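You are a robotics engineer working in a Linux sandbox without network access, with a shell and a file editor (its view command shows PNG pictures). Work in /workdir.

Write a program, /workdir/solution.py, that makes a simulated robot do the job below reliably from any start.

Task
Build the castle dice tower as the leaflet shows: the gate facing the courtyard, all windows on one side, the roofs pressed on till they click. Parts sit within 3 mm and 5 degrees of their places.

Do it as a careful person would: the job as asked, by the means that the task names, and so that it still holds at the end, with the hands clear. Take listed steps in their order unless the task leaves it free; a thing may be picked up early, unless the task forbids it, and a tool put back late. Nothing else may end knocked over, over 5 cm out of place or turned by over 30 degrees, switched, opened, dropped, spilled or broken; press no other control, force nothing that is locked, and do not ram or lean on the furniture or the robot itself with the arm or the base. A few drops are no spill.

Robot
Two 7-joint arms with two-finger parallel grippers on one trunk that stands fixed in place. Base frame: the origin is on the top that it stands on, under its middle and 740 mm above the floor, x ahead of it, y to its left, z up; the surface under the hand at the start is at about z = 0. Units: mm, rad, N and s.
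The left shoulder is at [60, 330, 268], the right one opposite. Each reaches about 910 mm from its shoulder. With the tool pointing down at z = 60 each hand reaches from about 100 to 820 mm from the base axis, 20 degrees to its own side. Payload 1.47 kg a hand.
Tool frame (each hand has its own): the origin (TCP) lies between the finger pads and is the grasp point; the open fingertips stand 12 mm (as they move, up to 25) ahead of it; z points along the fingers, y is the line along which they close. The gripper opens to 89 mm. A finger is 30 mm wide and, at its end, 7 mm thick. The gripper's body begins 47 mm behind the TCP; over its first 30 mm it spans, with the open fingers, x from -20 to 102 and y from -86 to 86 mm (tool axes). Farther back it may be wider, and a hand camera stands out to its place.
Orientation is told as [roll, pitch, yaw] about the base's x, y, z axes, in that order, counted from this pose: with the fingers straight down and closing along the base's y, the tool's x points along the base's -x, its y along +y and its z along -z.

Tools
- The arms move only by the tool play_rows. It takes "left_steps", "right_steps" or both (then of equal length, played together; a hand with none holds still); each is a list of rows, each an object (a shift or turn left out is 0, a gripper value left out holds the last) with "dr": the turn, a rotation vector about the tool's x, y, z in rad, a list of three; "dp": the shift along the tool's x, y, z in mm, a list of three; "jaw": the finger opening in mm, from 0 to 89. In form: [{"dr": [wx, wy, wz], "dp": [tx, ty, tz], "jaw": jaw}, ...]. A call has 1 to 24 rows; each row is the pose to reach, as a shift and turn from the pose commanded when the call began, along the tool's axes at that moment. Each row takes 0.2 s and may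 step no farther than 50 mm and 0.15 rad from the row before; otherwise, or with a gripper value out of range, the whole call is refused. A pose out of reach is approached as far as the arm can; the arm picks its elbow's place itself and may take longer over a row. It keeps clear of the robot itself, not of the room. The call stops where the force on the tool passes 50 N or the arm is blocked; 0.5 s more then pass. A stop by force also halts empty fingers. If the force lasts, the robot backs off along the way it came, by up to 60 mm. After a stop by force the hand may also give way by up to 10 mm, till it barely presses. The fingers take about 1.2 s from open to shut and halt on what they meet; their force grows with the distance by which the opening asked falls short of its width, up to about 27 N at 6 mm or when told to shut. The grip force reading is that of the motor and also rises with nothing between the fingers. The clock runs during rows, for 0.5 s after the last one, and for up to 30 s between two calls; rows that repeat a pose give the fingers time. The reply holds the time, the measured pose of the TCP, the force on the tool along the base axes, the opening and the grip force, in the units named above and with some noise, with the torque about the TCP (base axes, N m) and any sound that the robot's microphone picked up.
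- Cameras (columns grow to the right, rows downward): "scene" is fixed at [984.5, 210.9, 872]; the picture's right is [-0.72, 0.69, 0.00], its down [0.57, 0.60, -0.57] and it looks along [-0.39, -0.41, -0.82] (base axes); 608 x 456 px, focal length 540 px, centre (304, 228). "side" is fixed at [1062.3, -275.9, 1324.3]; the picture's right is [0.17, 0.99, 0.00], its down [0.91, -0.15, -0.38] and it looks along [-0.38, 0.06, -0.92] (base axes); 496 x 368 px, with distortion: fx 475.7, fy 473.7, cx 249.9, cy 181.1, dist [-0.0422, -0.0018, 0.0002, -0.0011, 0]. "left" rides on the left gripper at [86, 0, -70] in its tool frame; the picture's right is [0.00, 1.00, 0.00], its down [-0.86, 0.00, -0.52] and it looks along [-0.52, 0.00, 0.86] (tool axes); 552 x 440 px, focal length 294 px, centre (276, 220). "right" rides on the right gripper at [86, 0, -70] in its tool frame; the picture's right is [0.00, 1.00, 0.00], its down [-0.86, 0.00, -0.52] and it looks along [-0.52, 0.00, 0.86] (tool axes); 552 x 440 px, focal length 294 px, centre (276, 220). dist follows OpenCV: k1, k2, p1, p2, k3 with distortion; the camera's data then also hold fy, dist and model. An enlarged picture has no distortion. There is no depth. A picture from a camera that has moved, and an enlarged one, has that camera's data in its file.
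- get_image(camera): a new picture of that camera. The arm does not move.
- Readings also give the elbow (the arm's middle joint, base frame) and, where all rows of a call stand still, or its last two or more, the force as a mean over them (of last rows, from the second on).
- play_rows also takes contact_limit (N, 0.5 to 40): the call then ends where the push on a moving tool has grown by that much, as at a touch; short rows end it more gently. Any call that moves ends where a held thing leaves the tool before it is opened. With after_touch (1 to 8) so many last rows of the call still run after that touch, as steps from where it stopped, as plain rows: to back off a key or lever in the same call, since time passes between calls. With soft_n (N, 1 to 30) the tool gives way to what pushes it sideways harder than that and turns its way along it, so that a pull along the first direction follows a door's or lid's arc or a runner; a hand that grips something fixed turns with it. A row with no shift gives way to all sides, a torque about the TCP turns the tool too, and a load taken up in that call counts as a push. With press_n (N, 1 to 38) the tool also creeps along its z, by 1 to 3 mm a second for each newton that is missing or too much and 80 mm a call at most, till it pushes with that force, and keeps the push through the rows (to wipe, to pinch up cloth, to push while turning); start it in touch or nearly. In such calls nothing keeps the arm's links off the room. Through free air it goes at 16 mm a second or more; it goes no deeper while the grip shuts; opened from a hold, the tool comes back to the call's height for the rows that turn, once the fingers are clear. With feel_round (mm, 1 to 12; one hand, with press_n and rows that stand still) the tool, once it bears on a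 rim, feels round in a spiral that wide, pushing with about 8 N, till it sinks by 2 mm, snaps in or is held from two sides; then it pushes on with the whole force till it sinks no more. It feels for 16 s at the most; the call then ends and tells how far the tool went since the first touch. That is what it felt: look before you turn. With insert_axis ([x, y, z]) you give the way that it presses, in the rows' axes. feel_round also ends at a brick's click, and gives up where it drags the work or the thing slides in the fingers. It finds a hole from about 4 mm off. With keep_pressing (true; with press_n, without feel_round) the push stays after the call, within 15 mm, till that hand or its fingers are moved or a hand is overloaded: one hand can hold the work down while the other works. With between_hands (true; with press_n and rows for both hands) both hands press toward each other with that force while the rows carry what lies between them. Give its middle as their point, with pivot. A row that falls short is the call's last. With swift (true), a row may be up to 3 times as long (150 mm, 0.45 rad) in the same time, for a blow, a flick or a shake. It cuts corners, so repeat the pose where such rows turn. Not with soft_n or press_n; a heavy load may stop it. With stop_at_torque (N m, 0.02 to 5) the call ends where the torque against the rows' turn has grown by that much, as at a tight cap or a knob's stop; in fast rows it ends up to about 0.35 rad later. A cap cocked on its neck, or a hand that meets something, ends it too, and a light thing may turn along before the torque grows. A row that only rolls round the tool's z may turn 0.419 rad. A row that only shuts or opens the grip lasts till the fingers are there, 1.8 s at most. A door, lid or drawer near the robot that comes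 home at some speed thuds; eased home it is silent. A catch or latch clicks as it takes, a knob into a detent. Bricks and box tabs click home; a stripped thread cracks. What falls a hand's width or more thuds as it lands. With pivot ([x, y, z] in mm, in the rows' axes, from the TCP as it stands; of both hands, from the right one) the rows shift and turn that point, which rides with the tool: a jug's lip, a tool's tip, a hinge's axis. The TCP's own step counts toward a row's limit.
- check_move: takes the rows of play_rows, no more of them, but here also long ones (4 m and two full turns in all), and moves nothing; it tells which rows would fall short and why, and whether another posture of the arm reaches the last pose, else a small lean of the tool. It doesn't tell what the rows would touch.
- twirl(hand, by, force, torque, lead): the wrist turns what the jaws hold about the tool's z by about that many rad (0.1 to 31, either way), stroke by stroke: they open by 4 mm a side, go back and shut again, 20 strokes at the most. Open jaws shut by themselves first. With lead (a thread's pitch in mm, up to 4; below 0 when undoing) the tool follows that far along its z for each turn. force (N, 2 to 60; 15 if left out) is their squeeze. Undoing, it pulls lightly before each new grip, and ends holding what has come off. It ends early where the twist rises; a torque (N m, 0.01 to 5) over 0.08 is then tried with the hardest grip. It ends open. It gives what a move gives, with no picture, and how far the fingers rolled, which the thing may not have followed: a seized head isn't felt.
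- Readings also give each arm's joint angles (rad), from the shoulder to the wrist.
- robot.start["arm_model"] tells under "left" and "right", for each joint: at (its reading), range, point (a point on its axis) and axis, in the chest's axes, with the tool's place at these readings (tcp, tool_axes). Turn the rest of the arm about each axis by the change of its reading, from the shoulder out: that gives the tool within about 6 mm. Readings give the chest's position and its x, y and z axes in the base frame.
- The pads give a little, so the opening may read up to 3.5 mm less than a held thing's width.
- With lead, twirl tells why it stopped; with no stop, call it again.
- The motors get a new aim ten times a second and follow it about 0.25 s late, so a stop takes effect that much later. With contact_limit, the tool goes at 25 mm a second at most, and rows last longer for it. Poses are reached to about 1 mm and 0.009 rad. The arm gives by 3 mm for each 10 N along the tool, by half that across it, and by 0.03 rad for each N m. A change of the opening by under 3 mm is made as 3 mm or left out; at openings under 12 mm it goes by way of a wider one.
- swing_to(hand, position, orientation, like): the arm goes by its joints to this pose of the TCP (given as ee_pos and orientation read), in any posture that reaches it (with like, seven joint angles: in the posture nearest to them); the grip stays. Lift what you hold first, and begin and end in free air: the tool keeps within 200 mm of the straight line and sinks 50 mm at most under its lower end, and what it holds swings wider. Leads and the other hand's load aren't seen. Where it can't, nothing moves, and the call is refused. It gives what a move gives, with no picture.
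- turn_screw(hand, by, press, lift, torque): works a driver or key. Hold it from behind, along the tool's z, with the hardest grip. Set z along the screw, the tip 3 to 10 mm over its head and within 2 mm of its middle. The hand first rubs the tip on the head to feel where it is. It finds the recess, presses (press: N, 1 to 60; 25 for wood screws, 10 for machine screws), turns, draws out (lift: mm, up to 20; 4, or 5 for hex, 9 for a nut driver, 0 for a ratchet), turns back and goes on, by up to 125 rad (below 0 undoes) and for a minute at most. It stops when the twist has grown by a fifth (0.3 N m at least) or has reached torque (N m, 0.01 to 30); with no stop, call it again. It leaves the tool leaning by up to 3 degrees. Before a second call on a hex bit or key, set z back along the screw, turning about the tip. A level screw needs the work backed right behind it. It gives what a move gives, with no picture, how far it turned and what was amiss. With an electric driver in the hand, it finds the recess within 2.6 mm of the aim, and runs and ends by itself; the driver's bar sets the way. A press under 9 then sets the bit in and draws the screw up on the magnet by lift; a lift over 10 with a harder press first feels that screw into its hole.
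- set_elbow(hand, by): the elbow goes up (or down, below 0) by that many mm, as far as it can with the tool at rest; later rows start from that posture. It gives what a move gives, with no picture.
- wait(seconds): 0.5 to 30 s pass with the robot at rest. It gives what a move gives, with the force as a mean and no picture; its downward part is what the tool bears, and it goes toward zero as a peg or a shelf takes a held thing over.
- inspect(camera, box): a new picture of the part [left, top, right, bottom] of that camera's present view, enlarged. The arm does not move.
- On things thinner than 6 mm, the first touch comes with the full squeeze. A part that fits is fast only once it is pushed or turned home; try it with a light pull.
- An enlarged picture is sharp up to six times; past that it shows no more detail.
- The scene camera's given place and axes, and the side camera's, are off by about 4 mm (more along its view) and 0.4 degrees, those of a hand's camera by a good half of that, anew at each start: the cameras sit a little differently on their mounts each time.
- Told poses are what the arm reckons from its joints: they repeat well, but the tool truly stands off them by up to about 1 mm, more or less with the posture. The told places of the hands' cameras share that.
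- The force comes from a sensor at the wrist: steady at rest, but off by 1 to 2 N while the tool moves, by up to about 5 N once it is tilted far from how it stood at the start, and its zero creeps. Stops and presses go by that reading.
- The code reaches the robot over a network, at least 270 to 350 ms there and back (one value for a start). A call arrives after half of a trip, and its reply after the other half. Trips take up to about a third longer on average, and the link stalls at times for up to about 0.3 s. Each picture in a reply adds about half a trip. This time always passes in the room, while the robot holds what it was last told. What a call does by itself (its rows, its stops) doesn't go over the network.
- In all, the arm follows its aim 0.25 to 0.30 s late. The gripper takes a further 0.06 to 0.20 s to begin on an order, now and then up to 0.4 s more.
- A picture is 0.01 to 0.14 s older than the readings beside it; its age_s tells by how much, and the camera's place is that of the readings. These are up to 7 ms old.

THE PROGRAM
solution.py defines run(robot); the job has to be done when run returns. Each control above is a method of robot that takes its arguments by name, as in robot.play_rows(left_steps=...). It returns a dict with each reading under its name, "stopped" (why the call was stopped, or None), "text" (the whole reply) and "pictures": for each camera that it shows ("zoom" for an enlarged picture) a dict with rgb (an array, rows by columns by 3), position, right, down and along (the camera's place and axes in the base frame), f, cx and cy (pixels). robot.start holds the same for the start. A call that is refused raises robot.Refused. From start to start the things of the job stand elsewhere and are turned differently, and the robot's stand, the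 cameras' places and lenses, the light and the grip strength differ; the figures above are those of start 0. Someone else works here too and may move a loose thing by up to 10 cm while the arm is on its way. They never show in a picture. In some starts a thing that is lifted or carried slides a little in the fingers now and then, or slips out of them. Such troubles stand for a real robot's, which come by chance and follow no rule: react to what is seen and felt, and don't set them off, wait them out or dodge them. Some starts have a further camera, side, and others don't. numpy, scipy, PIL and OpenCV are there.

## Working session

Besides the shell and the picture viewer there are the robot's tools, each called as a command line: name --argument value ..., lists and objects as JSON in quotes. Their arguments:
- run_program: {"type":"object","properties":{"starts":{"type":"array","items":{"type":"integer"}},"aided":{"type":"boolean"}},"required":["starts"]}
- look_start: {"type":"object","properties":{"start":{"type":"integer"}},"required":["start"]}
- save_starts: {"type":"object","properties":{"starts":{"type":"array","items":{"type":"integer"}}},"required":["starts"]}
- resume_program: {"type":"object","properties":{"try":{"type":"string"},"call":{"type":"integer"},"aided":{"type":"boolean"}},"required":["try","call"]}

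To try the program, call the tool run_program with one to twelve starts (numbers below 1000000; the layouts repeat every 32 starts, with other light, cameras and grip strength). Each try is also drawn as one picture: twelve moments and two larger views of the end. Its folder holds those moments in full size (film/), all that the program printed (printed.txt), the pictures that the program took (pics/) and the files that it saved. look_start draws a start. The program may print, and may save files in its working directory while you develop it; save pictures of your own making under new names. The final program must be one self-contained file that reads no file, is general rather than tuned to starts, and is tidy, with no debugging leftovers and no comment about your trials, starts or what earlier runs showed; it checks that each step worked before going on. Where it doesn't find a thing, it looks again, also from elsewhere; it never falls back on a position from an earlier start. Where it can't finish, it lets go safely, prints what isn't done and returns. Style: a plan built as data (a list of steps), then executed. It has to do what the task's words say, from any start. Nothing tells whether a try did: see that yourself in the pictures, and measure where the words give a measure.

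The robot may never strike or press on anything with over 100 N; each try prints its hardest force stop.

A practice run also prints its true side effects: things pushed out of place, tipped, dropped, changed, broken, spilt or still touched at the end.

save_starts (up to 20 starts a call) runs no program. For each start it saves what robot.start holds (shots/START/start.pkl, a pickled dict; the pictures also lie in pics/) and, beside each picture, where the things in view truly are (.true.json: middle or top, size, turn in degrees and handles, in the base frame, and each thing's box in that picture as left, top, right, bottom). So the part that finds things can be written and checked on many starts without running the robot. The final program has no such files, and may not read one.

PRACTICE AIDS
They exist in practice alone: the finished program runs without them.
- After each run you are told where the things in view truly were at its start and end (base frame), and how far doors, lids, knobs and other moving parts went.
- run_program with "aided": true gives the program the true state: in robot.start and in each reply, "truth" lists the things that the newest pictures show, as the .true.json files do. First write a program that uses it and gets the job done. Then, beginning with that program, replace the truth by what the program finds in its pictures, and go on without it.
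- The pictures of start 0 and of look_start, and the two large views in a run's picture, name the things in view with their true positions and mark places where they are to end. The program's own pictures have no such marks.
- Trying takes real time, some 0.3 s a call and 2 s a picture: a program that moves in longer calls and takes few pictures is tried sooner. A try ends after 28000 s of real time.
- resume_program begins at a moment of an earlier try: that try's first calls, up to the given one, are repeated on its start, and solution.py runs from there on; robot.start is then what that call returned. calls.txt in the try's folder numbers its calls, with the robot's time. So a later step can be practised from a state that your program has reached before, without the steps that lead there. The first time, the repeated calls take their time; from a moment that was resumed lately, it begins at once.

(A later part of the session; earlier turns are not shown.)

```bash
cd /workdir && cat src/e_planner.py
```

```text
# ------------------------------------------------------------------ planning of grips and ways

HOVER = 55.0  # height from which a hand goes straight down to a part
RELEASE = 4.0  # how far each finger opens to let go
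MEETING_HEIGHT = 250.0  # where one hand passes a part to the other
PUSHERS = [  # costs and frames of shut fingertips that push along x: with their flat, their edge or one corner
    (0.0, [frame((0, y, 0), yaw * DEG) for y, yaw in product((0, -5, 5), (90, 270))]),
    (0.4, [frame((-9, 0, 0), yaw * DEG) for yaw in (0, 180)]),
    (1.5, [frame(yaw=yaw * DEG, pitch=0.5 * side) @ frame((-16 * side, 0, 0))
           for side, yaw in product((-1, 1), (90, 270))]),
]
CLASPS = np.array([  # frames of shut fingertips that press along x, with their edge or their flat, leaning aside
    frame(roll=roll) @ frame((7 - along, aside * np.sign(roll), 0), (yaw + turn) * DEG)
    for (yaw, along, aside), turn, roll in product(((0, 16, 7), (90, 7, 16)), (0, 180), np.arange(-3, 4) / 4)])


def clearance(balls, solids):
    """For each set of balls, how far it keeps off the table and the solids, up to 30 mm."""
    centres, radii = balls[..., :3], balls[..., 3]
    gaps = np.minimum(centres[..., 2] - radii, 30.0)
    low, high = (centres - radii[..., None]).min(1), (centres + radii[..., None]).max(1)
    for shape, pose in solids:
        corners = apply(pose, shape.corners)
        first, last = corners.min(0) - 30, corners.max(0) + 30
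        sets = np.flatnonzero(((high > first) & (low < last)).all(1))
        reach = radii[sets, :, None]
        row, column = np.nonzero(((centres[sets] + reach > first) & (centres[sets] - reach < last)).all(2))
        near = sets[row], column
        if len(row):
            gaps[near] = np.minimum(gaps[near], shape.distance(apply(inv(pose), centres[near])) - radii[near])
    return gaps.min(1)


def wrists(tools):
    return tools[:, :3, 3] - 247 * tools[:, :3, 2]


def within_reason(tools, shut=False):
    """Which poses of the tool have the wrist off the table and, unless shut or high up, the fingers about level."""
    return (shut | (np.abs(tools[:, 2, 1]) < 0.25) | (tools[:, 2, 3] > MEETING_HEIGHT)) & (wrists(tools)[:, 2] > 70)


def posture_costs(arm, tools, opening, solids, least=1.0):
    """How awkward each pose of the tool is to come straight down to; infinite where that cannot be done."""
    solids = solids + arm.twin
    costs, gaps = np.full(len(tools), np.inf), np.full(len(tools), -np.inf)
    in_reach = norm(wrists(tools) - arm.chain.points[0], axis=1) < 730
    left = np.flatnonzero(within_reason(tools, opening == 0) & in_reach)
    if len(left):
        gaps[left] = clearance(carried(tools[left], hand_balls(opening)), solids)
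        left = np.flatnonzero(gaps > least)
    if len(left):
        joints, leeway = arm.chain.solve(tools[left])
        above, leeway_above = arm.chain.solve(frame(HOVER * UP) @ tools[left])
        room = np.minimum(clearance(arm.chain.body(joints), solids), clearance(arm.chain.body(above), solids) + 10)
        for height, margin in ((20, 0), (HOVER, 2)):
            hand = carried(frame(height * UP) @ tools[left], hand_balls(opening))
            gaps[left] = np.minimum(gaps[left], clearance(hand, solids) - margin)
        elbow, forearm, wrist, roll = np.abs(joints[:, 3:]).T
        strain = ramp(roll, 2.0, 3.0) + ramp(elbow, 1.2, 0.7) + ramp(wrist, 0.6, 0.2)
        cost = 0.5 * strain + 0.5 * ramp(gaps[left], 5, 0) + ramp(room, 30, 0) + 0.1 * forearm
        for goal in arm.shunned:
            near = norm(tools[left, :3, 3] + HOVER * UP - goal[:3, 3], axis=1) < 35
            cost += near * ((tools[left, :3, :3] * goal[:3, :3]).sum((1, 2)) > 2.7)
        usable = (np.minimum(leeway, leeway_above) > 0.2) & (np.abs(above - joints).max(1) < 0.6)
        costs[left] = np.where(usable & (room > 0) & (gaps[left] > least), cost, np.inf)
    return costs


@dataclass(frozen=True, eq=False)
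class Grip:
    hold: np.ndarray  # the tool in the part's frame
    width: float
    slack: float  # the room for each finger as it comes down
    cost: float
    dig: float = 0.0  # how much deeper the fingertips go in the end, to the ground itself
    felt: bool = False  # whether a touch has told how deep the part sits in the fingers

    @property
    def opening(self):
        return self.width + 2 * self.slack


@lru_cache(None)
def grips(shape):
    """The ways to hold a part, the plainest first."""
    found, angles = [], np.arange(-120, 121, 7.5)
    for pinch, width, depths, offsets, cost in shape.pinches:
        for angle, flip, depth, offset, slack in product(angles, (0, np.pi), depths, offsets, (6, 3)):
            hold = pinch @ frame(pitch=angle * DEG) @ frame(yaw=flip) @ DOWN
            hold = hold @ frame((offset, 0, depth - fingertip(width)))
            extra = abs(angle) / 30 + abs(offset) / 12 + 0.2 * (depth != depths[0]) + 0.4 * (slack < 6)
            eye = (hold @ MOUNT)[:3, 3]
            if shape.sway and eye[0] > 0:  # the flag may hide the foot of its pole from the camera
                extra += 0.4 + 3 * shape.hides(np.array([[2.5, 0, 6]]), eye)[0]
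            found.append(Grip(hold, width, slack, cost + extra))
    return sorted(found, key=lambda grip: grip.cost)


@lru_cache(None)
def nips(shape):
    """The ways to hold a flat part by its edges, the plainest first."""
    found = []
    for (nip, width, cost), flip, slack in product(shape.nips, (0, np.pi), (5, 2.5)):
        hold = nip @ frame(yaw=flip) @ DOWN @ frame((0, 0, -fingertip(width)))
        found.append(Grip(hold, width, slack, cost + (slack < 5), dig=3.0))
    return sorted(found, key=lambda grip: grip.cost)


def equal_turns(shape):
    """The turns about its z that leave a part as it was."""
    count = 1 if shape.ramp is not None else shape.turns or 24
    return [frame(yaw=2 * np.pi * k / count) for k in range(count)]


def grip_costs(arm, some, poses, solids, letting_go):
    """Posture costs for each of some grips at each pose of the part."""
    costs = np.zeros((len(some), len(poses)))
    openings = np.array([grip.width + 2 * RELEASE if letting_go else grip.opening for grip in some])
    for opening in np.unique(openings):
        holds = np.array([grip.hold for grip, wide in zip(some, openings) if wide == opening])
        tools = (np.array(poses) @ holds[:, None]).reshape(-1, 4, 4)
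        batches = np.array_split(tools, len(tools) // 4000 + 1)
        each = np.concatenate([posture_costs(arm, batch, opening, solids) for batch in batches])
        costs[openings == opening] = each.reshape(len(holds), -1)
    return costs


@dataclass
class Transfer:
    cost: float
    arm: Arm
    grip: Grip
    source: np.ndarray
    goal: int  # which of the goals
    end: np.ndarray  # that goal


def transfers(arms, some, sources, goals, solids, tolls=0.0):
    """The ways to bring a part from one of its equal poses to a goal with one of some grips."""
    some = [grip for grip in some if all(within_reason(poses @ grip.hold).any() for poses in (sources, goals))]
    for arm in arms:
        taking = grip_costs(arm, some, sources, solids, letting_go=False)
        able = np.flatnonzero(np.isfinite(taking.min(1)))
        for k, placing in zip(able, grip_costs(arm, [some[k] for k in able], goals, solids, letting_go=True) + tolls):
            cost = some[k].cost + taking[k].min() + 0.3 * arm.resting
            for goal in np.flatnonzero(np.isfinite(placing)):
                yield Transfer(cost + placing[goal], arm, some[k], sources[taking[k].argmin()], goal, goals[goal])


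def best_transfer(arms, shape, pose, goals, solids, tolls=0.0, onward=None, holds=grips):
    """The best way to bring a part to one of the goals in one grip, or None; `tolls` are the goals' own costs.

    With `onward`, a second grip has to lead from that goal to one of these poses.
    """
    sources, goals = pose @ np.array(equal_turns(shape)), np.reshape(goals, (-1, 4, 4))
    ways, further = [], np.full(len(goals), 0.0 if onward is None else np.inf)
    best, done, every = None, 0, holds(shape)
    while done < len(every) and not (best and best.cost < every[done].cost + 0.6):
        some = every[done:done + done // 2 + 4]
        done += len(some)
        ways += transfers(arms, some, sources, goals, solids, tolls)
        if onward is not None:
            for way in transfers(arms, some, np.array(onward), goals, solids):
                further[way.goal] = min(further[way.goal], way.cost)
        best = min((way for way in ways if np.isfinite(further[way.goal])),
                   key=lambda way: way.cost + further[way.goal], default=None)
    return best


def partners(arms, shape, goals, solids):
    """The pairs of a giver and a taker in which the taker can bring the part on to one of the goals."""
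    meeting = frame((520, -120, MEETING_HEIGHT + 5))
    return [(giver, taker) for giver, taker in (arms, arms[::-1])
            if best_transfer([taker], shape, meeting, goals, solids)]


def nip_costs(arms, shape, poses, solids):
    """How awkward it is to nip a flat part in each of the poses, with room left for a second hand."""
    some = [grip for grip in nips(shape) if grip.cost < 2]
    return np.min([np.full(len(poses), np.inf)]
                  + [grip_costs(arm, some, poses, solids, letting_go=False).min(0) for arm in arms], axis=0)


def best_handover(arms, shape, pose, goals, solids, tolls):
    """Two transfers for a flat part: one hand nips it and holds it upright in the air, the other takes it on."""
    spots = product((430, 520), (-120, 0, 120), (MEETING_HEIGHT + 5, MEETING_HEIGHT + 70))
    meetings = np.array([frame(spot, yaw) for spot, yaw in product(spots, np.arange(0, 360, 30) * DEG)])
    some = [grip for grip in nips(shape) if grip.cost < 2]
    firsts = list(transfers(arms, some, pose @ np.array(equal_turns(shape)), meetings, solids))
    pairs = []
    for giver, taker in partners(arms, shape, goals, solids):
        toward = taker.chain.points[0] - giver.chain.points[0]
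        ranked = sorted((first for first in firsts if first.arm is giver),
                        key=lambda first: first.cost - (first.end @ first.grip.hold)[:3, 2] @ toward / 500)
        for first in ranked[:12]:
            joints, _ = giver.chain.solve((first.end @ first.grip.hold)[None])
            obstacles = solids + [giver.bulk(joints, first.grip.width)]
            second = best_transfer([taker], shape, first.end, goals, obstacles, tolls)
            if second:
                pairs.append([first, second])
                break
    return min(pairs, key=lambda pair: pair[0].cost + pair[1].cost, default=None)


def best_turn(arms, shape, pose, angle, solids):
    """The transfer that turns a part on the spot, by the angle or as much of it as one grip allows; or None."""
    path = pose @ np.array([frame(yaw=turn) for turn in np.linspace(0, np.clip(angle, -2.6, 2.6), 14)])
    some, ways = grips(shape)[:60], []
    for arm in arms:
        for grip, costs in zip(some, grip_costs(arm, some, path, solids, letting_go=False)):
            costs = np.maximum.accumulate(costs) + np.linspace(5, 0, len(path))
            end = 1 + costs[1:].argmin()
            cost = costs[end] + grip.cost + norm(grip.hold[:2, 3]) / 5 + 0.3 * arm.resting
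            ways.append(Transfer(cost, arm, grip, pose, end, path[end]))
    return min((way for way in ways if np.isfinite(way.cost)), key=lambda way: way.cost, default=None)


def touches(arms, tips, solids, shifts=(0 * UP,)):
    """The arms and poses with which shut fingers come down to one of these frames and make the shifts, best first."""
    tools, ways = np.array(tips) @ DOWN @ frame((0, 0, -fingertip(0))), []
    for arm in arms:
        costs = np.max([posture_costs(arm, frame(shift) @ tools, 0, solids) for shift in shifts], 0)
        ways += [(cost + arm.resting + 0.3 * angle_between(arm.tool, tool) + 10 * lean(tool @ DOWN), arm, tool)
                 for cost, tool in zip(costs, tools) if np.isfinite(cost)]
    return [way[1:] for way in sorted(ways, key=lambda way: way[0])]


def best_clasp(arms, shape, pose, shifts, solids):
    """Both arms, with the poses in which shut fingers take a flat part by its ends and make the shifts; or None."""
    reach = (shape.corners[:, 0].max() + 10) * np.eye(3)[0]
    ends = [frame(apply(pose, shape.middle + side * reach) - 0.5 * UP, heading(pose) + (side > 0) * np.pi)
            for side in (-1, 1)]
    lefts, rights = (touches([arm], end @ CLASPS, solids, shifts)
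                     for arm, end in zip(arms, sorted(ends, key=lambda end: -end[1, 3])))
    for (left, first), (right, second) in product(lefts, rights):
        bulk = left.bulk(left.chain.solve(first[None])[0], 0)
        if np.isfinite(posture_costs(right, second[None], 0, [bulk])[0]):
            return [(left, first), (right, second)]
    return None


def pushes(arms, shape, pose, ground, fixed, loose):
    """The ways to push a part by one of its sides, as frames for the fingertips and a shift; the roomiest end first."""
    def gaps(points, solids):
        return np.array([other.distance(apply(inv(place), points)) for other, place in solids])

    points = apply(pose, shape.wires)
    points[:, 2] = np.maximum(points[:, 2], ground + 2)
    free = points[gaps(points, fixed).min(0) > 0]
    axis = max(pose[:3, :3].T, key=lambda axis: -abs(axis[2]))
    ways, costs = [], []
    for side, veer in product(np.arange(4) * np.pi / 2, np.arange(-16, 17, 4) * DEG):
        ahead = frame((*apply(pose, shape.middle)[:2], ground), np.arctan2(axis[1], axis[0]) + side)
        x, _, z = apply(inv(ahead), points).T
        spots = [ahead @ frame((x.min() - 10, x.min() * np.tan(veer), height)) for height in (1.7, 8)
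                 if height < z[x < x.min() + 6].max() - 2]
        shoved = False
        for length in range(3, 76, 3) if spots else ():
            shift = length * (ahead @ frame(yaw=veer))[:3, 0]
            hit = gaps(free + shift, fixed + loose).min(1) < -1.2
            shoved = shoved | hit
            if hit[:len(fixed)].any():
                break
            if length % 15 == 0:
                footprint = (points + shift) * (1, 1, 0) + (ground + 1) * UP
                crowding = sum(np.mean(gaps(footprint + r * UP, fixed + loose).min(0) < r) for r in (1, 5, 10, 16))
                ways.append((spots, shift))
                costs.append(crowding + shoved.sum() + abs(veer) + 0.002 * length)
    ends = np.reshape([shifted(pose, shift) for _, shift in ways], (-1, 4, 4))
    plain = [replace(grip, hold=turn @ grip.hold) for grip, turn in product(grips(shape)[:2], equal_turns(shape))]
    for solids, weight in ((fixed, 1.0), (fixed + loose, 0.3)):
        taking = [grip_costs(arm, nips(shape) + plain, ends, solids, letting_go=False) for arm in arms]
        costs = costs + weight * np.min(taking, axis=(0, 1), initial=4)
    ranked = sorted(product(zip(costs, ways), PUSHERS), key=lambda pair: pair[0][0] + pair[1][0])
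    return [([spot @ tip for spot, tip in product(spots, tips)], shift) for (_, (spots, shift)), (_, tips) in ranked]


def routes(arm, goal, solids):
    """Clear ways to the goal, short ones first: how far to rise, and the postures to swing through."""
    def room(joints, some):
        hand = carried(arm.chain.tools(joints), balls)
        return min(clearance(hand, some).min(), clearance(arm.chain.body(joints), some).min() + 14)

    def is_clear(first, last, demands):
        joints = np.linspace(first, last, int(np.abs(last - first).max() / 0.06) + 3)
        path = arm.chain.tools(joints)[:, :3, 3]
        return (norm(path - np.linspace(path[0], path[-1], len(path)), axis=1).max() < 170
                and path[:, 2].min() > path[[0, -1], 2].min() - 35
                and all(room(joints, some) > margin for some, margin in demands))

    balls, solids = hand_balls(round(arm.opening)), solids + arm.twin
    if arm.load:
        points = apply(inv(arm.grip.hold), arm.load.shape.wires)
        balls = np.r_[balls, np.c_[points, np.zeros(len(points))]]
    heights = np.array([0, 30, 60, 100, 150])
    lifts = np.array([frame(height * UP) for height in heights])
    starts, start_leeway = arm.chain.solve(lifts @ arm.tool, arm.joints)
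    ends, end_leeway = arm.chain.solve(lifts @ goal)
    options = list(product(np.flatnonzero((start_leeway > 0.08) | (heights == 0)), np.flatnonzero(end_leeway > 0.08),
                           (0, 0.15, 0.35, 0.6)))
    options.sort(key=lambda o: heights[o[0]] + heights[o[1]] + 500 * o[2] + 60 * bool(o[2]))
    gaps = [room(arm.joints, [solid]) for solid in solids]
    # from a tight spot, it is enough to come hardly nearer to what is near already
    escape = [([solid for solid, gap in zip(solids, gaps) if gap > 5], 2)]
    escape += [([solid], gap - 3) for solid, gap in zip(solids, gaps) if gap <= 5]
    for demands, (a, b, back) in product(([(solids, 14)], [(solids, 6)], [(solids, 2)], escape), options):
        between = (starts[a] + ends[b]) / 2 - back * np.array([0, 1, 0, -0.5, 0, -0.5, 0])
        stops = [starts[a]] + [between] * bool(back) + [ends[b]]
        if all(is_clear(first, last, demands) for first, last in zip(stops, stops[1:])):
            yield heights[a], stops[1:]
```

```bash
cd /workdir && cat dev/hook.py && cat dev/resume.py && cat tmp/s1.py && cat tmp/p2.py && cat dev/multi.py
```

```text
# ---- development log
import pickle as _pickle, time as _time, sys as _sys, traceback as _tb
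np.set_printoptions(precision=2, suppress=True, linewidth=250)
_LOG, _STATE, _LINES, _print = [], {}, [], print


def print(*a):
    line = ' '.join(map(str, a))
    _LINES.append(line)
    with open('dev.txt', 'a') as f:
        f.write(line + '\n')
    if not line.startswith((' ', '=')):
        _print(line)


class _Proxy:
    def __init__(self, robot):
        self._r, self.start, self.Refused, self.n = robot, robot.start, robot.Refused, _STATE.get('n', 0)

    def __getattr__(self, name):
        def call(**kw):
            self.n += 1
            try:
                r = getattr(self._r, name)(**kw)
            except self.Refused as e:
                self.n -= 1
                print(f'    #{self.n} REFUSED {name} {e}')
                raise
            side = kw.get('hand') or ('left' if 'left_steps' in kw else 'right' if 'right_steps' in kw else None)
            if side:
                rows = kw.get(side + '_steps', [{}])
                opt = {k: np.round(v, 2).tolist() for k, v in kw.items() if k in ('contact_limit', 'press_n', 'insert_axis', 'soft_n')}
                heard = [l for l in r['text'].split('\n') if l.startswith('heard')]
                who = [f.f_code.co_name for f, _ in _tb.walk_stack(_sys._getframe(1))]
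                who = [w for w in who if w not in ('play', 'glide', 'carry', 'w', 'swing', 'bear_down', 'call')][:2]
                print(f"    #{self.n} t{r['t']:.0f} {side[0]} {name[:5]} {'<'.join(who)} n{len(rows)} {opt or ''} p{np.array(r[side + '_ee_pos'])} "
                      f"F{np.array(r[side + '_wrist_force'])} o{r[side + '_opening']} {heard or ''} {(r['stopped'] or '')[:90]}")
            return r
        return call


def _wrap(owner, name, after=None, before=None):
    f = getattr(owner, name) if not isinstance(owner, dict) else owner[name]

    def w(*a, **k):
        b = before(*a, **k) if before else None
        t = _time.process_time()
        r = f(*a, **k)
        if after:
            after(r, b, _time.process_time() - t, *a, **k)
        return r
    w.__name__ = name
    owner.__setitem__(name, w) if isinstance(owner, dict) else setattr(owner, name, w)


def _v(pose):
    return f"{pose[:3, 3]} h{heading(pose) / DEG:.1f} l{lean(pose) / DEG:.1f}"


def _d(a, b):
    v = to_vector(inv(a) @ b)
    return f"d{v[:3]} r{v[3:] / DEG}"


def _name(shape):
    return next((k for k, s in SHAPES.items() if s is shape), '?')


def _looked(view, b, dt, arm, points=None):
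    table = _STATE['table']
    who = [f.f_code.co_name for f, _ in _tb.walk_stack(_sys._getframe(1)) if f.f_code.co_name not in ('w', 'close_up')][0]
    view.entry = dict(n=table.robot.n, who=who, side=arm.side, pose=view.pose, f=view.f, cx=view.centre[0] + .5, cy=view.centre[1] + .5,
                      png=cv2.imencode('.png', view.rgb)[1], mat=view.mat, tool=arm.tool, opening=arm.opening, fits=[],
                      things=[(t.kind, t.pose, t.seat, t is arm.load) for t in table.known()], leaflet=table.leaflet[1])
    _LOG.append(view.entry)
    print(f'    #{table.robot.n} look {len(_LOG) - 1} {who}')


def _fitted(r, b, dt, view, shape, pose, *a, **k):
    who = [f.f_code.co_name for f, _ in _tb.walk_stack(_sys._getframe(1)) if f.f_code.co_name not in ('w', 'close_up')][0]
    if who == 'measure_load' and a[0][0] > 4:
        _STATE.setdefault('wide', []).append(r)
        if len(_STATE['wide']) < 9:
            return
        r = max(_STATE['wide'], key=lambda x: x.quality + (x is r) * -(0.1 + 0.008 * shape.farthest(pose, r.pose)))
        _STATE['wide'] = []
        print(f'      wide q{r.quality:.2f} {_d(pose, r.pose)}')
    elif who not in ('lock_on', 'settled', 'search', 'calibrate', 'lock_on_askew') and hasattr(view, 'entry'):
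        view.entry['fits'].append((who, _name(shape), pose, r.pose, r.quality))
        print(f'      {who} {_name(shape)} q{r.quality:.2f} {_d(pose, r.pose)}')


def _sighted(r, b, dt, table, thing, pose, view, others):
    view.entry['fits'].append(('note', thing.kind, pose, thing.pose, 1))
    print(f'      seen {thing.kind} {_v(thing.pose)}')


def _chosen(r, b, dt, table, thing, goals):
    ways = r
    final = ways and min(apart(ways[-1].end, g) for g in goals) < 1
    if not ways:
        print(f"== {thing.kind} NO WAY w0 from {_v(thing.pose)} ({dt:.0f}s)")
    for way in ways:
        print(f"== {thing.kind} {'RELAY' * (not final)}{'HAND' * (len(ways) > 1)} {way.arm.side} c{way.cost:.1f} tilt {lean(way.source @ way.grip.hold @ DOWN) / DEG:.0f}>"
              f"{lean(way.end @ way.grip.hold @ DOWN) / DEG:.0f} w{way.grip.width} from {_v(way.source)} to {_v(way.end)} ({dt:.0f}s)")


def _played(r, b, dt, arm, rows, **options):
    if arm.load and 'mouth' in _STATE:
        print(f"         rel {_d(_STATE['mouth'], arm.load.pose)}")


def _enter(table, arm, mouth, fitting, attempt):
    _STATE['mouth'] = mouth


def _leave(r, b, dt, table, arm, mouth, fitting, attempt):
    del _STATE['mouth']
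    print(f"   in {arm.load.kind} attempt {attempt} {r} {_d(mouth, arm.load.pose)}")


def _snapshot(table, step=None):
    lens = lambda v: dict(f=v.f, cx=v.centre[0] + .5, cy=v.centre[1] + .5, size=v.size, mat=v.mat)
    _SNAPS[table.robot.n] = dict(n=table.robot.n, things=[dict(vars(t)) for t in table.things], arm_model=table.robot.start['arm_model'],
                                 leaflet=(LEAFLETS.index(table.leaflet[0]), table.leaflet[1]),
                                 arms=[(a.mount, lens(a.lens)) for a in table.arms])
    print(f'   snapshot {table.robot.n}')


def _restore(table, snap):
    for t, d in zip(table.things, snap['things']):
        vars(t).update(d)
    table.leaflet = LEAFLETS[snap['leaflet'][0]], snap['leaflet'][1]
    for a, (mount, lens) in zip(table.arms, snap['arms']):
        a.mount, a.lens.mat, a.settled = mount, lens['mat'], False


_SNAPS = {}
for _n in ('fetch', 'press', 'turn'):
    _wrap(Builder, _n, None, _snapshot)
_wrap(Arm, 'holds_at', None, lambda arm, pose: print(f'      holds {_d(arm.load.pose, pose)} in tool {(inv(arm.tool) @ pose)[:3, 3]}'))
_wrap(Arm, 'look', _looked)
_wrap(Arm, 'play', _played)
_wrap(globals(), 'fit', _fitted)
_wrap(globals(), 'lock_on', _fitted)
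_wrap(globals(), 'lock_on_askew', _fitted)
_wrap(Table, 'note_sighting', _sighted)
_wrap(Table, 'candidates', lambda r, b, dt, table, view, thing, others: print(
    f'      search {thing.kind} {dt:.0f}s', *[f'{x.quality:.2f}@{x.pose[0, 3]:.0f},{x.pose[1, 3]:.0f}' + 'L' * int(lean(x.pose) > .2) for x in r[:6]]))
_wrap(Table, '__init__', lambda r, b, dt, table, *a: _STATE.update(table=table))
_wrap(Table, 'survey', lambda r, b, dt, table: print('   leaflet', LEAFLETS.index(table.leaflet[0]), _v(table.leaflet[1])))
_wrap(Builder, 'choose', _chosen)
_wrap(globals(), 'best_turn', lambda w, b, dt, arms, shape, pose, angle, solids: print(f'== turn {angle / DEG:.1f}', w and f'{w.arm.side} c{w.cost:.1f} by {heading(inv(pose) @ w.end) / DEG:.0f} tilt {lean(w.source @ w.grip.hold @ DOWN) / DEG:.0f}'))
_wrap(globals(), 'plumbed', lambda r, b, dt, view, shape, pose, about: hasattr(view, 'entry') and view.entry['fits'].append(('plumbed', _name(shape), pose, r, 1)))
_wrap(globals(), 'touches', lambda r, b, dt, arms, tips, solids, shifts=(0,): r and len(arms) > 1 and np.any(shifts) and print(f'== PUSH {shifts[-1]} from {r[0][1][:3, 3]} tilt {lean(r[0][1] @ DOWN) / DEG:.0f}'))
_wrap(Builder, 'carry_between', None, lambda b, hands, along, path: print('== CLASP', path[-1], [(a.side, t[:3, 3], t[:3, 2], t[:3, 0]) for a, t in hands]))
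_wrap(Builder, 'shift_both', lambda r, b, dt, t, *a, **k: print('      both', *[(x.tool[:3, 3], x.force) for x in t.arms]))
_wrap(Builder, 'dip_in', _leave, _enter)
_wrap(Builder, 'drop_in', _leave, _enter)
_run = run


def run(robot):
    snap = globals().get('_RESUME')
    if snap:
        _STATE['n'] = snap['n']
    proxy = _Proxy(robot)
    if snap:
        pictures = {side: dict(lens, rgb=np.zeros((*lens['size'][::-1], 3), 'u1'), position=np.zeros(3), right=(1, 0, 0), down=(0, 1, 0), along=(0, 0, 1))
                    for side, (_, lens) in zip(('left', 'right'), snap['arms'])}
        pictures['scene'] = robot.get_image(camera='scene')['pictures']['scene']
        proxy.start = dict(robot.start, arm_model=snap['arm_model'], pictures=pictures)
        if 'left_ee_pos' not in proxy.start:
            proxy.start = dict(proxy.wait(seconds=0.5), arm_model=snap['arm_model'], pictures=pictures)
        Table.survey = lambda table: _restore(table, snap)
    try:
        _run(proxy)
    finally:
        _pickle.dump(_SNAPS, open('snaps.pkl', 'wb'))
        _pickle.dump(_LOG, open('log.pkl', 'wb'))
        import resource
        print(f'peak MB {resource.getrusage(resource.RUSAGE_SELF).ru_maxrss // 1024} cpu {_time.process_time():.0f}')
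"""resume.py RUN n [extra.py]: builds solution.py that starts from the snapshot at call n"""
import sys,pickle,subprocess
snap=pickle.load(open(f'/workdir/runs/{sys.argv[1]}/snaps.pkl','rb'))[int(sys.argv[2])]
open('/workdir/tmp/resume_extra.py','w').write(f'\n_RESUME = _pickle.loads({pickle.dumps(snap)!r})\n'+(open(sys.argv[3]).read() if len(sys.argv)>3 else ''))
subprocess.run(['/workdir/dev/mk.sh','tmp/resume_extra.py'])
import sys; sys.path.insert(0,'/workdir/dev')
from offline import *
def from_snap(run,n):
    snap=pickle.load(open(f'/workdir/runs/{run}/snaps.pkl','rb'))[n]
    s=int(run.split('start')[1])%32
    r=R(); r.start=dict(start(s),arm_model=snap['arm_model'])
    b=Builder(r,[Thing(kind,home) for home,kinds in KIT.items() for kind in kinds])
    for t,d in zip(b.things,snap['things']): vars(t).update(d)
    b.leaflet=LEAFLETS[snap['leaflet'][0]],snap['leaflet'][1]
    for a in b.arms: put(a,a.chain.solve(a.rest[None])[0][0])
    return b,pickle.load(open(f'/workdir/runs/{run}/log.pkl','rb'))
if __name__=='__main__':
  for run,n,look in (('033_start129',245,49),('033_start153',None,53),('030_start110',279,53)):
    if n is None: n=[k for k in pickle.load(open(f'/workdir/runs/{run}/snaps.pkl','rb')) if 286<k<293][0]
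    b,log=from_snap(run,n); a=b.arms[1]
    tool=log[look]['tool']; j,lee=a.chain.solve(tool[None]); put(a,j[0]); a.jaw(21)
    print(run,j,lee,tool[:3,3])
    names=[t.kind for t in b.known()]
    sol=b.solids()+a.twin
    for h in (-55,0,30,60,100,150):
        for seed in (None,j[0]):
            jj,lee=a.chain.solve(shifted(tool,h*UP)[None],seed)
            body=a.chain.body(jj); hand=carried(a.chain.tools(jj),hand_balls(21))
            cb=[clearance(body,[x])[0] for x in sol]; ch=[clearance(hand,[x])[0] for x in sol]
            print(h,jj[0],lee,'body',np.round(cb[-4:]),'hand',np.round(ch[-4:]),round(min(ch[:-4])))
import sys,glob,time; sys.path.insert(0,'/workdir/dev')
from load import *; from views import *
M=load('abc'); np.set_printoptions(precision=2,suppress=True,linewidth=200)
from itertools import product
ims=[]
for run,looks in (('039_start8',(36,42,43)),('039_start36',(25,26,33))):
    L=pickle.load(open(f'/workdir/runs/{run}/log.pkl','rb'))
    for i in looks:
        e=L[i]; v=view_of(M,e); sh=M.SHAPES['pillar']
        court=[p for k,p,_,_ in e['things'] if k=='courtyard'][0]
        oth=[(M.SHAPES[kk],p) for kk,p,_,_ in e['things'] if not (i==36 and kk=='pillar' and M.apart(p,e['fits'][0][2])<5)]
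        ground=lambda pt: 14. if (np.abs(M.apply(np.linalg.inv(court),pt))<M.SHAPES['courtyard'].corners.max(0))[:2].all() else 0.
        t=time.time()
        rests=[M.frame(pitch=p,roll=r)@sh.rests[1] for a in (-.85,-.45,.45,.85) for p,r in ((a,0),(0,a))]
        found=[r for rest in rests for r in M.search(v,sh,rest,ground,oth,2)]
        found.sort(key=lambda r:-r.quality); t1=time.time()
        a=M.lock_on_askew(v,sh,found[0].pose,oth)
        print(run,i,[f'{r.quality:.2f} l{M.lean(r.pose)/M.DEG:.0f}' for r in found[:5]],f'{a.quality:.2f} l{M.lean(a.pose)/M.DEG:.0f}',a.pose[:3,3],M.apply(a.pose,sh.corners)[:,2].min().round(1),f'{t1-t:.1f}s {time.time()-t1:.1f}s')
        ims.append(draw(v,[(sh,a.pose,oth,(0,255,0))]))
sheet(ims,3,'/workdir/tmp/a.png')
"""multi.py run:i,j,k run:i ... [raw]: overlays of logged looks of several runs"""
import sys; sys.path.insert(0,'/workdir/dev')
from load import *; from views import *
M=load('abcd'); ims=[]; raw='raw' in sys.argv
for a in sys.argv[1:]:
    if ':' not in a: continue
    r,ii=a.split(':'); L=pickle.load(open(f'/workdir/runs/{r}/log.pkl','rb'))
    for i in map(int,ii.split(',')):
        e=L[i]; v=view_of(M,e); items={}
        for who,k,p0,p1,q in e['fits']:
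            if k not in M.SHAPES or raw: continue
            oth=[(M.SHAPES[kk],p) for kk,p,_,_ in e['things'] if not (kk==k and M.apart(p,p0)<15)]+[(M.fingers_shape(round(e['opening'])),e['tool'])]
            items[k,len(items) if who=='is_gone' else 0]=(M.SHAPES[k],p1,oth,(0,255,0) if q>.62 else (0,0,255))
        im=draw(v,items.values()); cv2.putText(im,f"{r[4:]} {i} {e['who']} "+' '.join(f'{f[4]:.2f}' for f in e['fits'][:5]),(4,16),0,.5,(255,255,0),1); ims.append(im)
sheet(ims,3 if len(ims)!=4 else 2,'/workdir/tmp/a.png')
```

```bash
cd /workdir && cat src/c_vision.py
```

```text
# ------------------------------------------------------------------ pictures

VIVID = ("red", "yellow", "blue")  # colours that show in any light


def ramp(value, zero, one):
    return np.clip((value - zero) / (one - zero), 0, 1)


def tints(rgb):
    """Warmth, greenness and brightness of each pixel, on a log scale."""
    r, g, b = np.log(cv2.GaussianBlur(rgb.astype(np.float32), (0, 0), 0.7) + 6).transpose(2, 0, 1)
    return np.dstack([(r - b) / 2, g - (r + b) / 2, g])


def mat_tint(rgb):
    """The tint of the green table mat, which serves as the white balance."""
    pixels = tints(rgb)[::3, ::3].reshape(-1, 3)
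    tint = np.array([0.0, 0.15, 4.7])
    for width in (0.09, 0.06, 0.05, 0.05):
        near = (np.abs(pixels - tint) < (3 * width, width, 0.8)).all(1)
        if near.sum() > 200:
            tint = np.median(pixels[near], axis=0)
    return tint


def camera_pose(picture):
    return axes_pose(picture["position"], [picture[k] for k in ("right", "down", "along")])


def unhidden(points, eye, others):
    """Which of the points the eye sees past the other things, given as pairs of shape and pose."""
    seen = np.ones(len(points), bool)
    for shape, pose in others:
        rays, middle = points - eye, apply(pose, shape.middle) - eye
        near = seen & (norm(np.cross(rays, middle), axis=1) < shape.radius * norm(rays, axis=1))
        if near.any():
            seen[near] = ~shape.hides(apply(inv(pose), points[near]), apply(inv(pose), eye))
    return seen


def kept(method):
    """Has a view keep the maps that the method makes."""
    @wraps(method)
    def keeping(view, argument):
        if (method, argument) not in view.maps:
            view.maps[method, argument] = method(view, argument)
        return view.maps[method, argument]
    return keeping


class View:
    """A picture with its camera."""

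    def __init__(self, picture, pose=None, mat=None):
        self.pose = camera_pose(picture) if pose is None else pose
        self.f = picture["f"]
        self.centre = np.array([picture["cx"], picture["cy"]]) - 0.5
        self.rgb = np.ascontiguousarray(picture["rgb"])
        self.size = np.array(self.rgb.shape[1::-1])
        self.mat = mat_tint(self.rgb) if mat is None else mat
        self.maps = {}

    @property
    def eye(self):
        return self.pose[:3, 3]

    def depth(self, points):
        return (np.asarray(points) - self.eye) @ self.pose[:3, 2]

    def project(self, points):
        local = (np.asarray(points) - self.eye) @ self.pose[:3, :3]
        return local[..., :2] / np.maximum(local[..., 2:], 1) * self.f + self.centre

    def on_level(self, pixels, z):
        """Where the pixels' rays meet the level z."""
        flat = (np.asarray(pixels, float) - self.centre) / self.f
        rays = np.concatenate([flat, np.ones(flat.shape[:-1] + (1,))], -1) @ self.pose[:3, :3].T
        return self.eye + rays * ((z - self.eye[2]) / np.minimum(rays[..., 2], -1e-3))[..., None]

    def scale(self, point):
        """Pixels per mm at the point."""
        return self.f / max(self.depth(point), 20.0)

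    def inside(self, pixels, border=0):
        return ((pixels >= border) & (pixels < self.size - 1 - border)).all(-1)

    def box_round(self, points):
        """The part of the picture that holds the points, a sixth of the whole at least."""
        pixels = np.clip(self.project(points), 0, self.size)
        low, high = pixels.min(0), pixels.max(0)
        half = self.size / 2 * np.clip(((high - low) / self.size).max(), 1 / 6, 1)
        middle = np.clip((low + high) / 2, half, self.size - half)
        return [int(v) for v in np.round(np.r_[middle - half, middle + half])]

    @cached_property
    def tone(self):
        return cv2.GaussianBlur(np.sqrt(self.rgb.astype(np.float32) + 8), (0, 0), 0.8)

    @cached_property
    def tint(self):
        return tints(self.rgb) - (self.mat - (0, 0.15, 0)).astype(np.float32)

    @kept
    def colour(self, name):
        """How well each pixel goes with the named colour, from 0 to 1."""
        warm, green, bright = self.tint.transpose(2, 0, 1)
        strength, hue = np.hypot(warm, green), np.arctan2(green, warm) / DEG

        def hued(middle, half, least):
            off = np.abs((hue - middle + 180) % 360 - 180)
            return ramp(off, half + 6, half - 6) * ramp(strength, 0.75 * least, 1.25 * least)

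        neutral = ramp(np.abs(green), 0.11, 0.06) * ramp(np.abs(warm), 0.24, 0.16)
        return {
            "blue": lambda: hued(-172, 26, 0.25),
            "purple": lambda: hued(-100, 32, 0.3),
            "red": lambda: hued(-41, 18, 0.25),
            "yellow": lambda: hued(37, 16, 0.33),
            "orange": lambda: hued(14, 24, 0.65),
            "tan": lambda: hued(20, 20, 0.11) * ramp(strength, 0.6, 0.45),
            "felt": lambda: hued(97, 26, 0.33),
            "mat": lambda: ramp(np.abs(green - 0.16), 0.1, 0.06) * ramp(np.abs(warm), 0.24, 0.16),
            "white": lambda: neutral * ramp(bright, -0.1, 0.2),
            "paper": lambda: neutral * ramp(bright, -0.35, -0.05),
            "grey": lambda: neutral * ramp(warm, 0.17, 0.11),
            "dark": lambda: ramp(bright, -0.15, -0.45),
            "stone": lambda: ramp(np.abs(green + 0.07), 0.17, 0.12) * ramp(np.abs(warm - 0.17), 0.38, 0.28),
        }[name]().astype(np.float32)

    @kept
    def halo(self, name):
        """How much an edge counts at each pixel: little, if it is away from a vivid colour that is asked for."""
        if name not in VIVID:
            return np.ones(self.size[::-1], np.float32)
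        return np.maximum(cv2.dilate(self.colour(name), np.ones((5, 5))), 0.05)

    @kept
    def edge_map(self, width):
        """For each pixel and eight directions across: how clearly an edge runs within that many pixels."""
        tone = cv2.GaussianBlur(self.tone, (0, 0), 0.25 * width) * np.float32(np.hypot(1, 0.2 * width) / 8)
        dx, dy = cv2.Sobel(tone, -1, 1, 0), cv2.Sobel(tone, -1, 0, 1)
        slopes = np.dstack([norm(dx * np.cos(a) + dy * np.sin(a), axis=2) for a in np.arange(8) * np.pi / 8])
        slopes = np.maximum(slopes - np.roll(slopes, 4, axis=2), 0)
        return cv2.dilate((slopes / (slopes + 0.25)).astype(np.float32), np.ones((width, width)))

    def lookup(self, table, pixels, *layer):
        """The table's values at the pixels; 0 outside the picture."""
        column, row = np.moveaxis(np.clip(pixels + 0.5, 0, self.size - 1).astype(int), -1, 0)
        return table[(row, column, *layer)] * self.inside(pixels)

    def tinge(self, name, points):
        """For each point: 1 where it has the named colour, -1 where not, 0 outside the picture."""
        pixels = self.project(points)
        return 2 * self.lookup(self.colour(name), pixels) - self.inside(pixels)

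    def edge_points(self, shape, pose, others=(), spacing=5.0):
        """The thing's edge points that show here, with their pixels and normals in the picture."""
        spacing /= self.scale(apply(pose, shape.middle))
        points, directions = shape.samples(apply(inv(pose), self.eye), spacing)
        points, directions = apply(pose, points), directions @ pose[:3, :3].T
        pixels = self.project(points)
        keep = self.inside(pixels, 4)
        keep[keep] = unhidden(points[keep], self.eye, others)
        along = self.project(points + 0.1 * directions) - pixels
        keep &= norm(along, axis=1) > 0.02 * self.scale(apply(pose, shape.middle))
        normals = along[keep, ::-1] * (1, -1) / norm(along[keep], axis=1, keepdims=True)
        return points[keep], pixels[keep], normals

    def steepness(self, pixels, normals, reach, colour):
        """Offsets along the normals, half a pixel apart, and the picture's slope at each."""
        offsets = np.arange(-reach - 1, reach + 1.1, 0.5)
        tones = 0
        for aside in (-2.0, 0.0, 2.0):
            spots = (pixels + aside * normals[:, ::-1] * (1, -1))[:, None] + offsets[:, None] * normals[:, None]
            tones = tones + cv2.remap(self.tone, spots.astype(np.float32), None, cv2.INTER_CUBIC,
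                                      borderMode=cv2.BORDER_REPLICATE) / 3
        halo = self.lookup(self.halo(colour), pixels[:, None] + offsets[1:-1, None] * normals[:, None])
        return offsets[1:-1], halo * norm(tones[:, 2:] - tones[:, :-2], axis=2)

    def nearest_edges(self, pixels, normals, reach, colour):
        """How far along each normal an edge lies, and how clear it is."""
        offsets, slope = self.steepness(pixels, normals, reach, colour)
        peaks = (slope[:, 1:-1] >= slope[:, 2:]) & (slope[:, 1:-1] > slope[:, :-2])
        appeal = peaks * np.sqrt(slope[:, 1:-1]) * np.exp(-0.5 * (offsets[1:-1] / (0.6 * reach)) ** 2)
        best, rows = appeal.argmax(1) + 1, np.arange(len(pixels))
        a, b, c = (slope[rows, best + k] for k in (-1, 0, 1))
        fine = np.clip(0.25 * (a - c) / np.minimum(a - 2 * b + c, -1e-6), -0.5, 0.5)
        return offsets[best] + fine, ramp(b, 0.1, 0.45) * peaks.any(1)

    def sensitivity(self, points, normals, about):
        """Pixels along the normals for each mm and rad of a motion in the frame `about`."""
        local = (points - self.eye) @ self.pose[:3, :3]
        pull = np.c_[normals, -(normals * local[:, :2]).sum(1) / local[:, 2]] * self.f / local[:, 2:]
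        pull = pull @ self.pose[:3, :3].T @ about[:3, :3]
        return np.c_[pull, np.cross(apply(inv(about), points), pull)]


@dataclass
class Fit:
    pose: np.ndarray
    quality: float  # the share of the model's edges that the picture bears out


def fair_shares(normals):
    """Weights that give the edges of each direction about the same say."""
    weights = 1 / np.maximum(((normals @ normals.T) ** 8).mean(1), 0.1)
    return weights / weights.sum()


def level_frame(shape, pose):
    """A frame with z up at the thing's middle."""
    return frame(apply(pose, shape.middle), heading(pose))


def best_start(view, shape, pose, ranges, others=(), about=None):
    """Tries a grid of motions (half ranges for the six axes) and gives the pose that best meets edges."""
    about = level_frame(shape, pose) if about is None else about
    points, pixels, normals = view.edge_points(shape, pose, others, spacing=8.0)
    if len(points) < 8:
        return pose
    gain = view.sensitivity(points, normals, about)
    ranges = np.array(ranges, float)
    travel = ranges * np.sqrt((gain ** 2).mean(0))
    step = max(1.5, (np.prod(2 * travel[ranges > 0] + 1) / 9000) ** (1 / np.count_nonzero(ranges)))
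    grid = np.array(list(product(*[np.linspace(-r, r, 2 * int(np.ceil(t / step)) + 1)
                                   for r, t in zip(ranges, travel)])))
    moves = grid @ gain.T
    reach = int(np.abs(moves).max()) + 2
    offsets, slope = view.steepness(pixels, normals, reach, shape.colour)
    slope = cv2.dilate(slope / (slope + 0.4), np.ones((1, 2 * int(step) - 1)))
    columns = np.round((moves - offsets[0]) * 2).astype(int)
    scores = slope[np.arange(len(points)), columns] @ fair_shares(normals)
    scores -= 0.02 * norm(grid / np.maximum(ranges, 1e-9), axis=1)
    return about @ from_vector(grid[scores.argmax()]) @ inv(about) @ pose


def fit(view, shape, pose, freedom, others=(), about=None, start=None, reaches=(5, 3, 2, 2)):
    """Moves the model onto the picture's edges; `freedom` is how far it may stray on each of six axes."""
    about = level_frame(shape, pose) if about is None else about
    stiffness = np.diag(1 / np.square(freedom))
    motion = np.zeros(6) if start is None else to_vector(inv(about) @ start @ inv(pose) @ about)
    quality = 0.0
    for reach in reaches:
        now = about @ from_vector(motion)
        points, pixels, normals = view.edge_points(shape, now @ inv(about) @ pose, others)
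        if len(points) < 10:
            return Fit(pose, 0.0)
        offsets, clear = view.nearest_edges(pixels, normals, reach, shape.colour)
        gain, step = view.sensitivity(points, normals, now), np.zeros(6)
        for width in np.geomspace(reach, 0.25 * reach, 5):
            weights = clear / (1 + ((offsets - gain @ step) / width) ** 2)
            step = np.linalg.solve((gain.T * weights) @ gain + stiffness,
                                   gain.T @ (weights * offsets) - stiffness @ motion)
        motion = to_vector(from_vector(motion) @ from_vector(step))
        quality = float(fair_shares(normals) @ (clear * ramp(np.abs(offsets - gain @ step), 1.3, 0.6)))
    return Fit(about @ from_vector(motion) @ inv(about) @ pose, quality)


def coat(view, shape, pose):
    """How well each pixel of the thing's picture goes with its colour."""
    mask = np.zeros(view.size[::-1], np.uint8)
    for solid in shape.painted:
        corners = np.clip(view.project(apply(pose, solid)), -1e4, 1e4)
        cv2.fillConvexPoly(mask, cv2.convexHull(np.round(8 * corners).astype(np.int32)), 1, shift=3)
    return np.r_[view.colour(shape.colour)[mask > 0], 0]


def weighed(view, shape, result):
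    """The fit, marked down where the thing lacks its colour or is cut off by the picture's border."""
    shown = view.inside(view.project(apply(result.pose, shape.corners)), -0.05 * view.size).mean()
    support = ramp(coat(view, shape, result.pose).mean(), 0, 0.35) * ramp(shown, 0, 0.8)
    return Fit(result.pose, result.quality * np.sqrt(support))


def lock_on(view, shape, pose, play, others):
    """Fits a thing that lies within `play` mm of the pose."""
    turn = min(0.3, 1.5 * play / shape.radius) * (bool(shape.turns) or lean(pose) > 0.1)
    freedom = (5, 5, 0.3 if shape.sway else 1, 0.004 + shape.sway, 0.004 + shape.sway, 0.1)

    def settled(pose, parts):
        model = shape.looks(pose)
        for part in parts:
            pose = best_start(view, model, pose, np.array([play, play, 0, shape.sway, shape.sway, turn]) * part, others)
        return weighed(view, shape, fit(view, model, pose, freedom, others, reaches=(3, 2, 2)))

    result = settled(pose, (1.0, 0.4, 0.15)[:2 + bool(shape.sway)])
    if not shape.period or result.quality < 0.4:
        return result
    rivals = [settled(result.pose @ frame((k * shape.period, 0, 0)), (0.2,)) for k in (-2, -1, 1, 2)]
    area = len(coat(view, shape, result.pose))
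    return max(result, *rivals, key=lambda rival: rival.quality + (2 * coat(view, shape, rival.pose) - 1).sum() / area)


def lock_on_askew(view, shape, pose, others):
    """Fits a thing that lies about there, but propped up on something."""
    about, ground, results = level_frame(shape, pose), apply(pose, shape.corners)[:, 2].min(), []
    tilts = [(0, 0)] + [tilt for size in (0.22, 0.5) for tilt in Shape.circle(0, 0, 0, size, 8)[:, :2]]
    model, freedom = shape.looks(pose), (5, 5, 5, 0.2, 0.2, 0.2)
    for pitch, roll in tilts:
        start = shape.stood(about @ frame(pitch=pitch, roll=roll) @ inv(about) @ pose, ground)
        middle = apply(start, shape.middle)
        start = shifted(start, view.on_level(view.project(about[:3, 3]), middle[2]) - middle)
        start = best_start(view, model, start, (5, 5, 0, 0, 0, 0.15), others)
        results.append(fit(view, model, start, freedom, others, reaches=(9, 6, 4, 3, 2)))
    best = max(results, key=lambda result: result.quality)
    return weighed(view, shape, fit(view, model, best.pose, freedom, others))


def ranged(view, shape, pose, others, about):
    """A held part whose height in the fingers is in doubt, moved along the line of sight to where it fits best."""
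    ray = apply(pose, shape.middle) - view.eye
    fits = []
    for way in np.linspace(-7.5, 7.5, 13):
        moved = shifted(pose, way * ray / norm(ray))
        start = best_start(view, shape, moved, (5, 0, 0, 0, 0.02, 0), others, about)
        fits.append(fit(view, shape, moved, (3, 0.3, 0.1, 0.004, 0.01, 0.012), others, about, start))
    merits = np.convolve([result.quality for result in fits], np.array([1, 2, 3, 2, 1]) / 9, "same")
    best = fits[np.argmax(merits - [0.012 * (inv(pose) @ result.pose)[0, 3] ** 2 for result in fits])]
    return best.pose if best.quality > 0.5 else pose


def plumbed(view, shape, pose, about):
    """A held pennant, swung about the grip till its outline ends where its colour does."""
    foot, above = view.project(apply(pose, [(0, 0, 0), (0, 0, 20)]))
    along, steps = (foot - above) / norm(foot - above), np.linspace(-10, 10, 201) * view.scale(pose[:3, 3])
    end = steps[np.cumsum(view.lookup(view.colour(shape.colour), foot + steps[:, None] * along) - 0.5).argmax()]
    swings = np.linspace(-0.18, 0.18, 145)
    poses = [about @ frame(pitch=swing) @ inv(about) @ pose for swing in swings]
    ends = np.array([((view.project(apply(swung, shape.corners)) - foot) @ along).max() for swung in poses])
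    return poses[np.argmin(np.abs(ends - end) + 20 * np.abs(swings))] if steps[5] < end < steps[-5] else pose


def search(view, shape, rest, ground, others, count):
    """Finds things of this shape that lie as `rest` does, at any place and heading; best first.

    `ground` gives the level that things stand on at a point.
    """
    rest = shape.stood(shifted(rest, -apply(rest, shape.middle)), 0)
    height = apply(rest, shape.middle)[2]
    step = np.clip(shape.radius / 14, 2, 8)
    turns = shape.turns if abs(rest[2, 2]) > 0.99 else 1
    spread = norm(apply(rest, shape.corners)[:, :2], axis=1).max()
    yaws = np.linspace(0, 2 * np.pi / max(turns, 1), int(np.pi * spread / step / turns) + 1 if turns else 1, False)
    poses = [frame(yaw=yaw) @ rest for yaw in yaws]
    scale = view.scale(view.on_level(view.size / 2, height))
    density = cv2.blur(view.colour(shape.colour), (int(1.2 * shape.radius * scale) + 1,) * 2)
    edges = view.edge_map(int(step * scale) | 1)
    corners = view.on_level(list(product(*zip((0, 0), view.size))), height)[:, :2]
    low, high = np.maximum(corners.min(0), (0, -900)), np.minimum(corners.max(0), 900)
    offsets = step * np.array(list(product(np.arange(-9.5, 10), np.arange(-9.5, 10), (0,))))
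    hits = []
    for x, y in product(*[np.arange(a + 10 * step, b + 10 * step, 20 * step) for a, b in zip(low, high)]):
        tile = np.array([x, y, ground(np.array([x, y, 0]))])
        middles = tile + offsets + height * UP
        presence = ramp(view.lookup(density, view.project(middles)), 0.03, 0.15)
        keep = presence > 0
        keep[keep] = unhidden(middles[keep], view.eye, others)
        if not keep.any():
            continue
        for pose in poses:
            pose = shifted(pose, tile)
            points, directions = (rows @ pose[:3, :3].T for rows in shape.sketch(apply(inv(pose), view.eye)))
            points += pose[:3, 3]
            along = view.project(points + 0.1 * directions) - view.project(points)
            bins = np.round(np.arctan2(along[:, 0], -along[:, 1]) * 8 / np.pi).astype(int) % 8
            scores = view.lookup(edges, view.project(points + offsets[keep, None]), bins).mean(1) * presence[keep]
            hits.append((scores.max(), shifted(pose, offsets[keep][scores.argmax()])))
    picked = []
    for score, pose in sorted(hits, key=lambda hit: -hit[0]):
        if len(picked) == count or score < 0.25:
            break
        if all(apart(pose, other) > 3 * step or angle_between(pose, other) > 7 * step / spread for other in picked):
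            picked.append(pose)
    found = []
    for pose in picked:
        middle = apply(pose, shape.middle)
        pose = shifted(pose, view.on_level(view.project(middle), ground(middle) + height) - middle)
        found.append(lock_on(view, shape, pose, 1.5 * step, others))
    return sorted(found, key=lambda result: -result.quality)


def storey_turn(view, shape, pose, others, expected):
    """Tells a storey's four sides apart by its ramp and window; in doubt, it keeps to the pose expected."""
    top, scores = shape.corners[:, 2].max(), []
    mouth = np.array(list(product(np.linspace(-22, 22, 12), np.linspace(-22, 22, 12), (top,))))
    poses = [pose @ frame(yaw=k * np.pi / 2) for k in range(4)]

    def agreement(colour, points, there):
        return np.mean(view.tinge(colour, points) * np.where(there, 1, -1) * unhidden(points, view.eye, others))

    for turned in poses:
        eye = apply(inv(turned), view.eye)
        (x0, z0), (x1, z1) = shape.ramp
        normal, rays = np.array([z0 - z1, 0, x1 - x0]), mouth - eye
        steps = (((x0, 0, z0) - eye) @ normal) / (rays @ normal)
        x, y, _ = (eye + rays * steps[:, None]).T
        score = agreement("felt", apply(turned, mouth), (steps > 1) & (x > x0) & (x < x1) & (np.abs(y) < 25))
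        for side in poses:
            if apply(inv(side), view.eye)[1] < -50:
                score += 0.3 * agreement("yellow", apply(side, shape.window), side is turned)
        scores.append(score + 0.1 * (expected is not None and angle_between(turned, expected) < 0.3))
    return poses[np.argmax(scores)]


def facing(point):
    """Rows [x, y, heading] of the places from which the leaflet would face the point."""
    yaw, away, aside = np.array(list(product(np.arange(0, 360, 5) * DEG, range(90, 400, 14), range(-196, 200, 14)))).T
    places = np.c_[point[0] - away * np.cos(yaw) + aside * np.sin(yaw),
                   point[1] - away * np.sin(yaw) - aside * np.cos(yaw), yaw]
    return places[norm(places[:, :2], axis=1) < norm(point[:2]) + 50]


def find_tent(views, shape, places):
    """Finds the leaflet near one of the places, by the colours at its marks."""
    def score(places):
        x, y, yaw = places.T[..., None]
        cos, sin, total = np.cos(yaw), np.sin(yaw), 0
        for view, (colour, weight, points) in product(views, shape.marks):
            u, v, z = points.T
            placed = np.stack([x + cos * u - sin * v, y + sin * u + cos * v, z + 0 * x], -1)
            front = cos * (view.eye[0] - x) + sin * (view.eye[1] - y) > -0.25 * view.eye[2]
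            total = total + weight * (view.tinge(colour, placed) * front).mean(1)
        return total

    for step in (14.0, 7.0, 3.0):
        best = places[np.argsort(-score(places))[:20]]
        places = best[:, None] + np.array(list(product((-2, -1, 0, 1, 2), repeat=3))) * (step, step, step / 200)
        places = places.reshape(-1, 3)
    scores = score(places)
    x, y, yaw = places[scores.argmax()]
    return Fit(frame((x, y, 0), yaw), scores.max())


def calibrate(picture, opening, mount):
    """The true pose of a hand's camera in the tool's frame, from the finger pads that it sees."""
    view, pads = View(picture, mount), pads_shape(opening)
    start = best_start(view, pads, np.eye(4), (6, 6, 10, 0, 0, 0.015), about=mount)
    result = fit(view, pads, np.eye(4), (2, 2, 2.5, 0.004, 0.004, 0.004), about=mount, start=start)
    return Fit(inv(result.pose) @ mount, result.quality)
```

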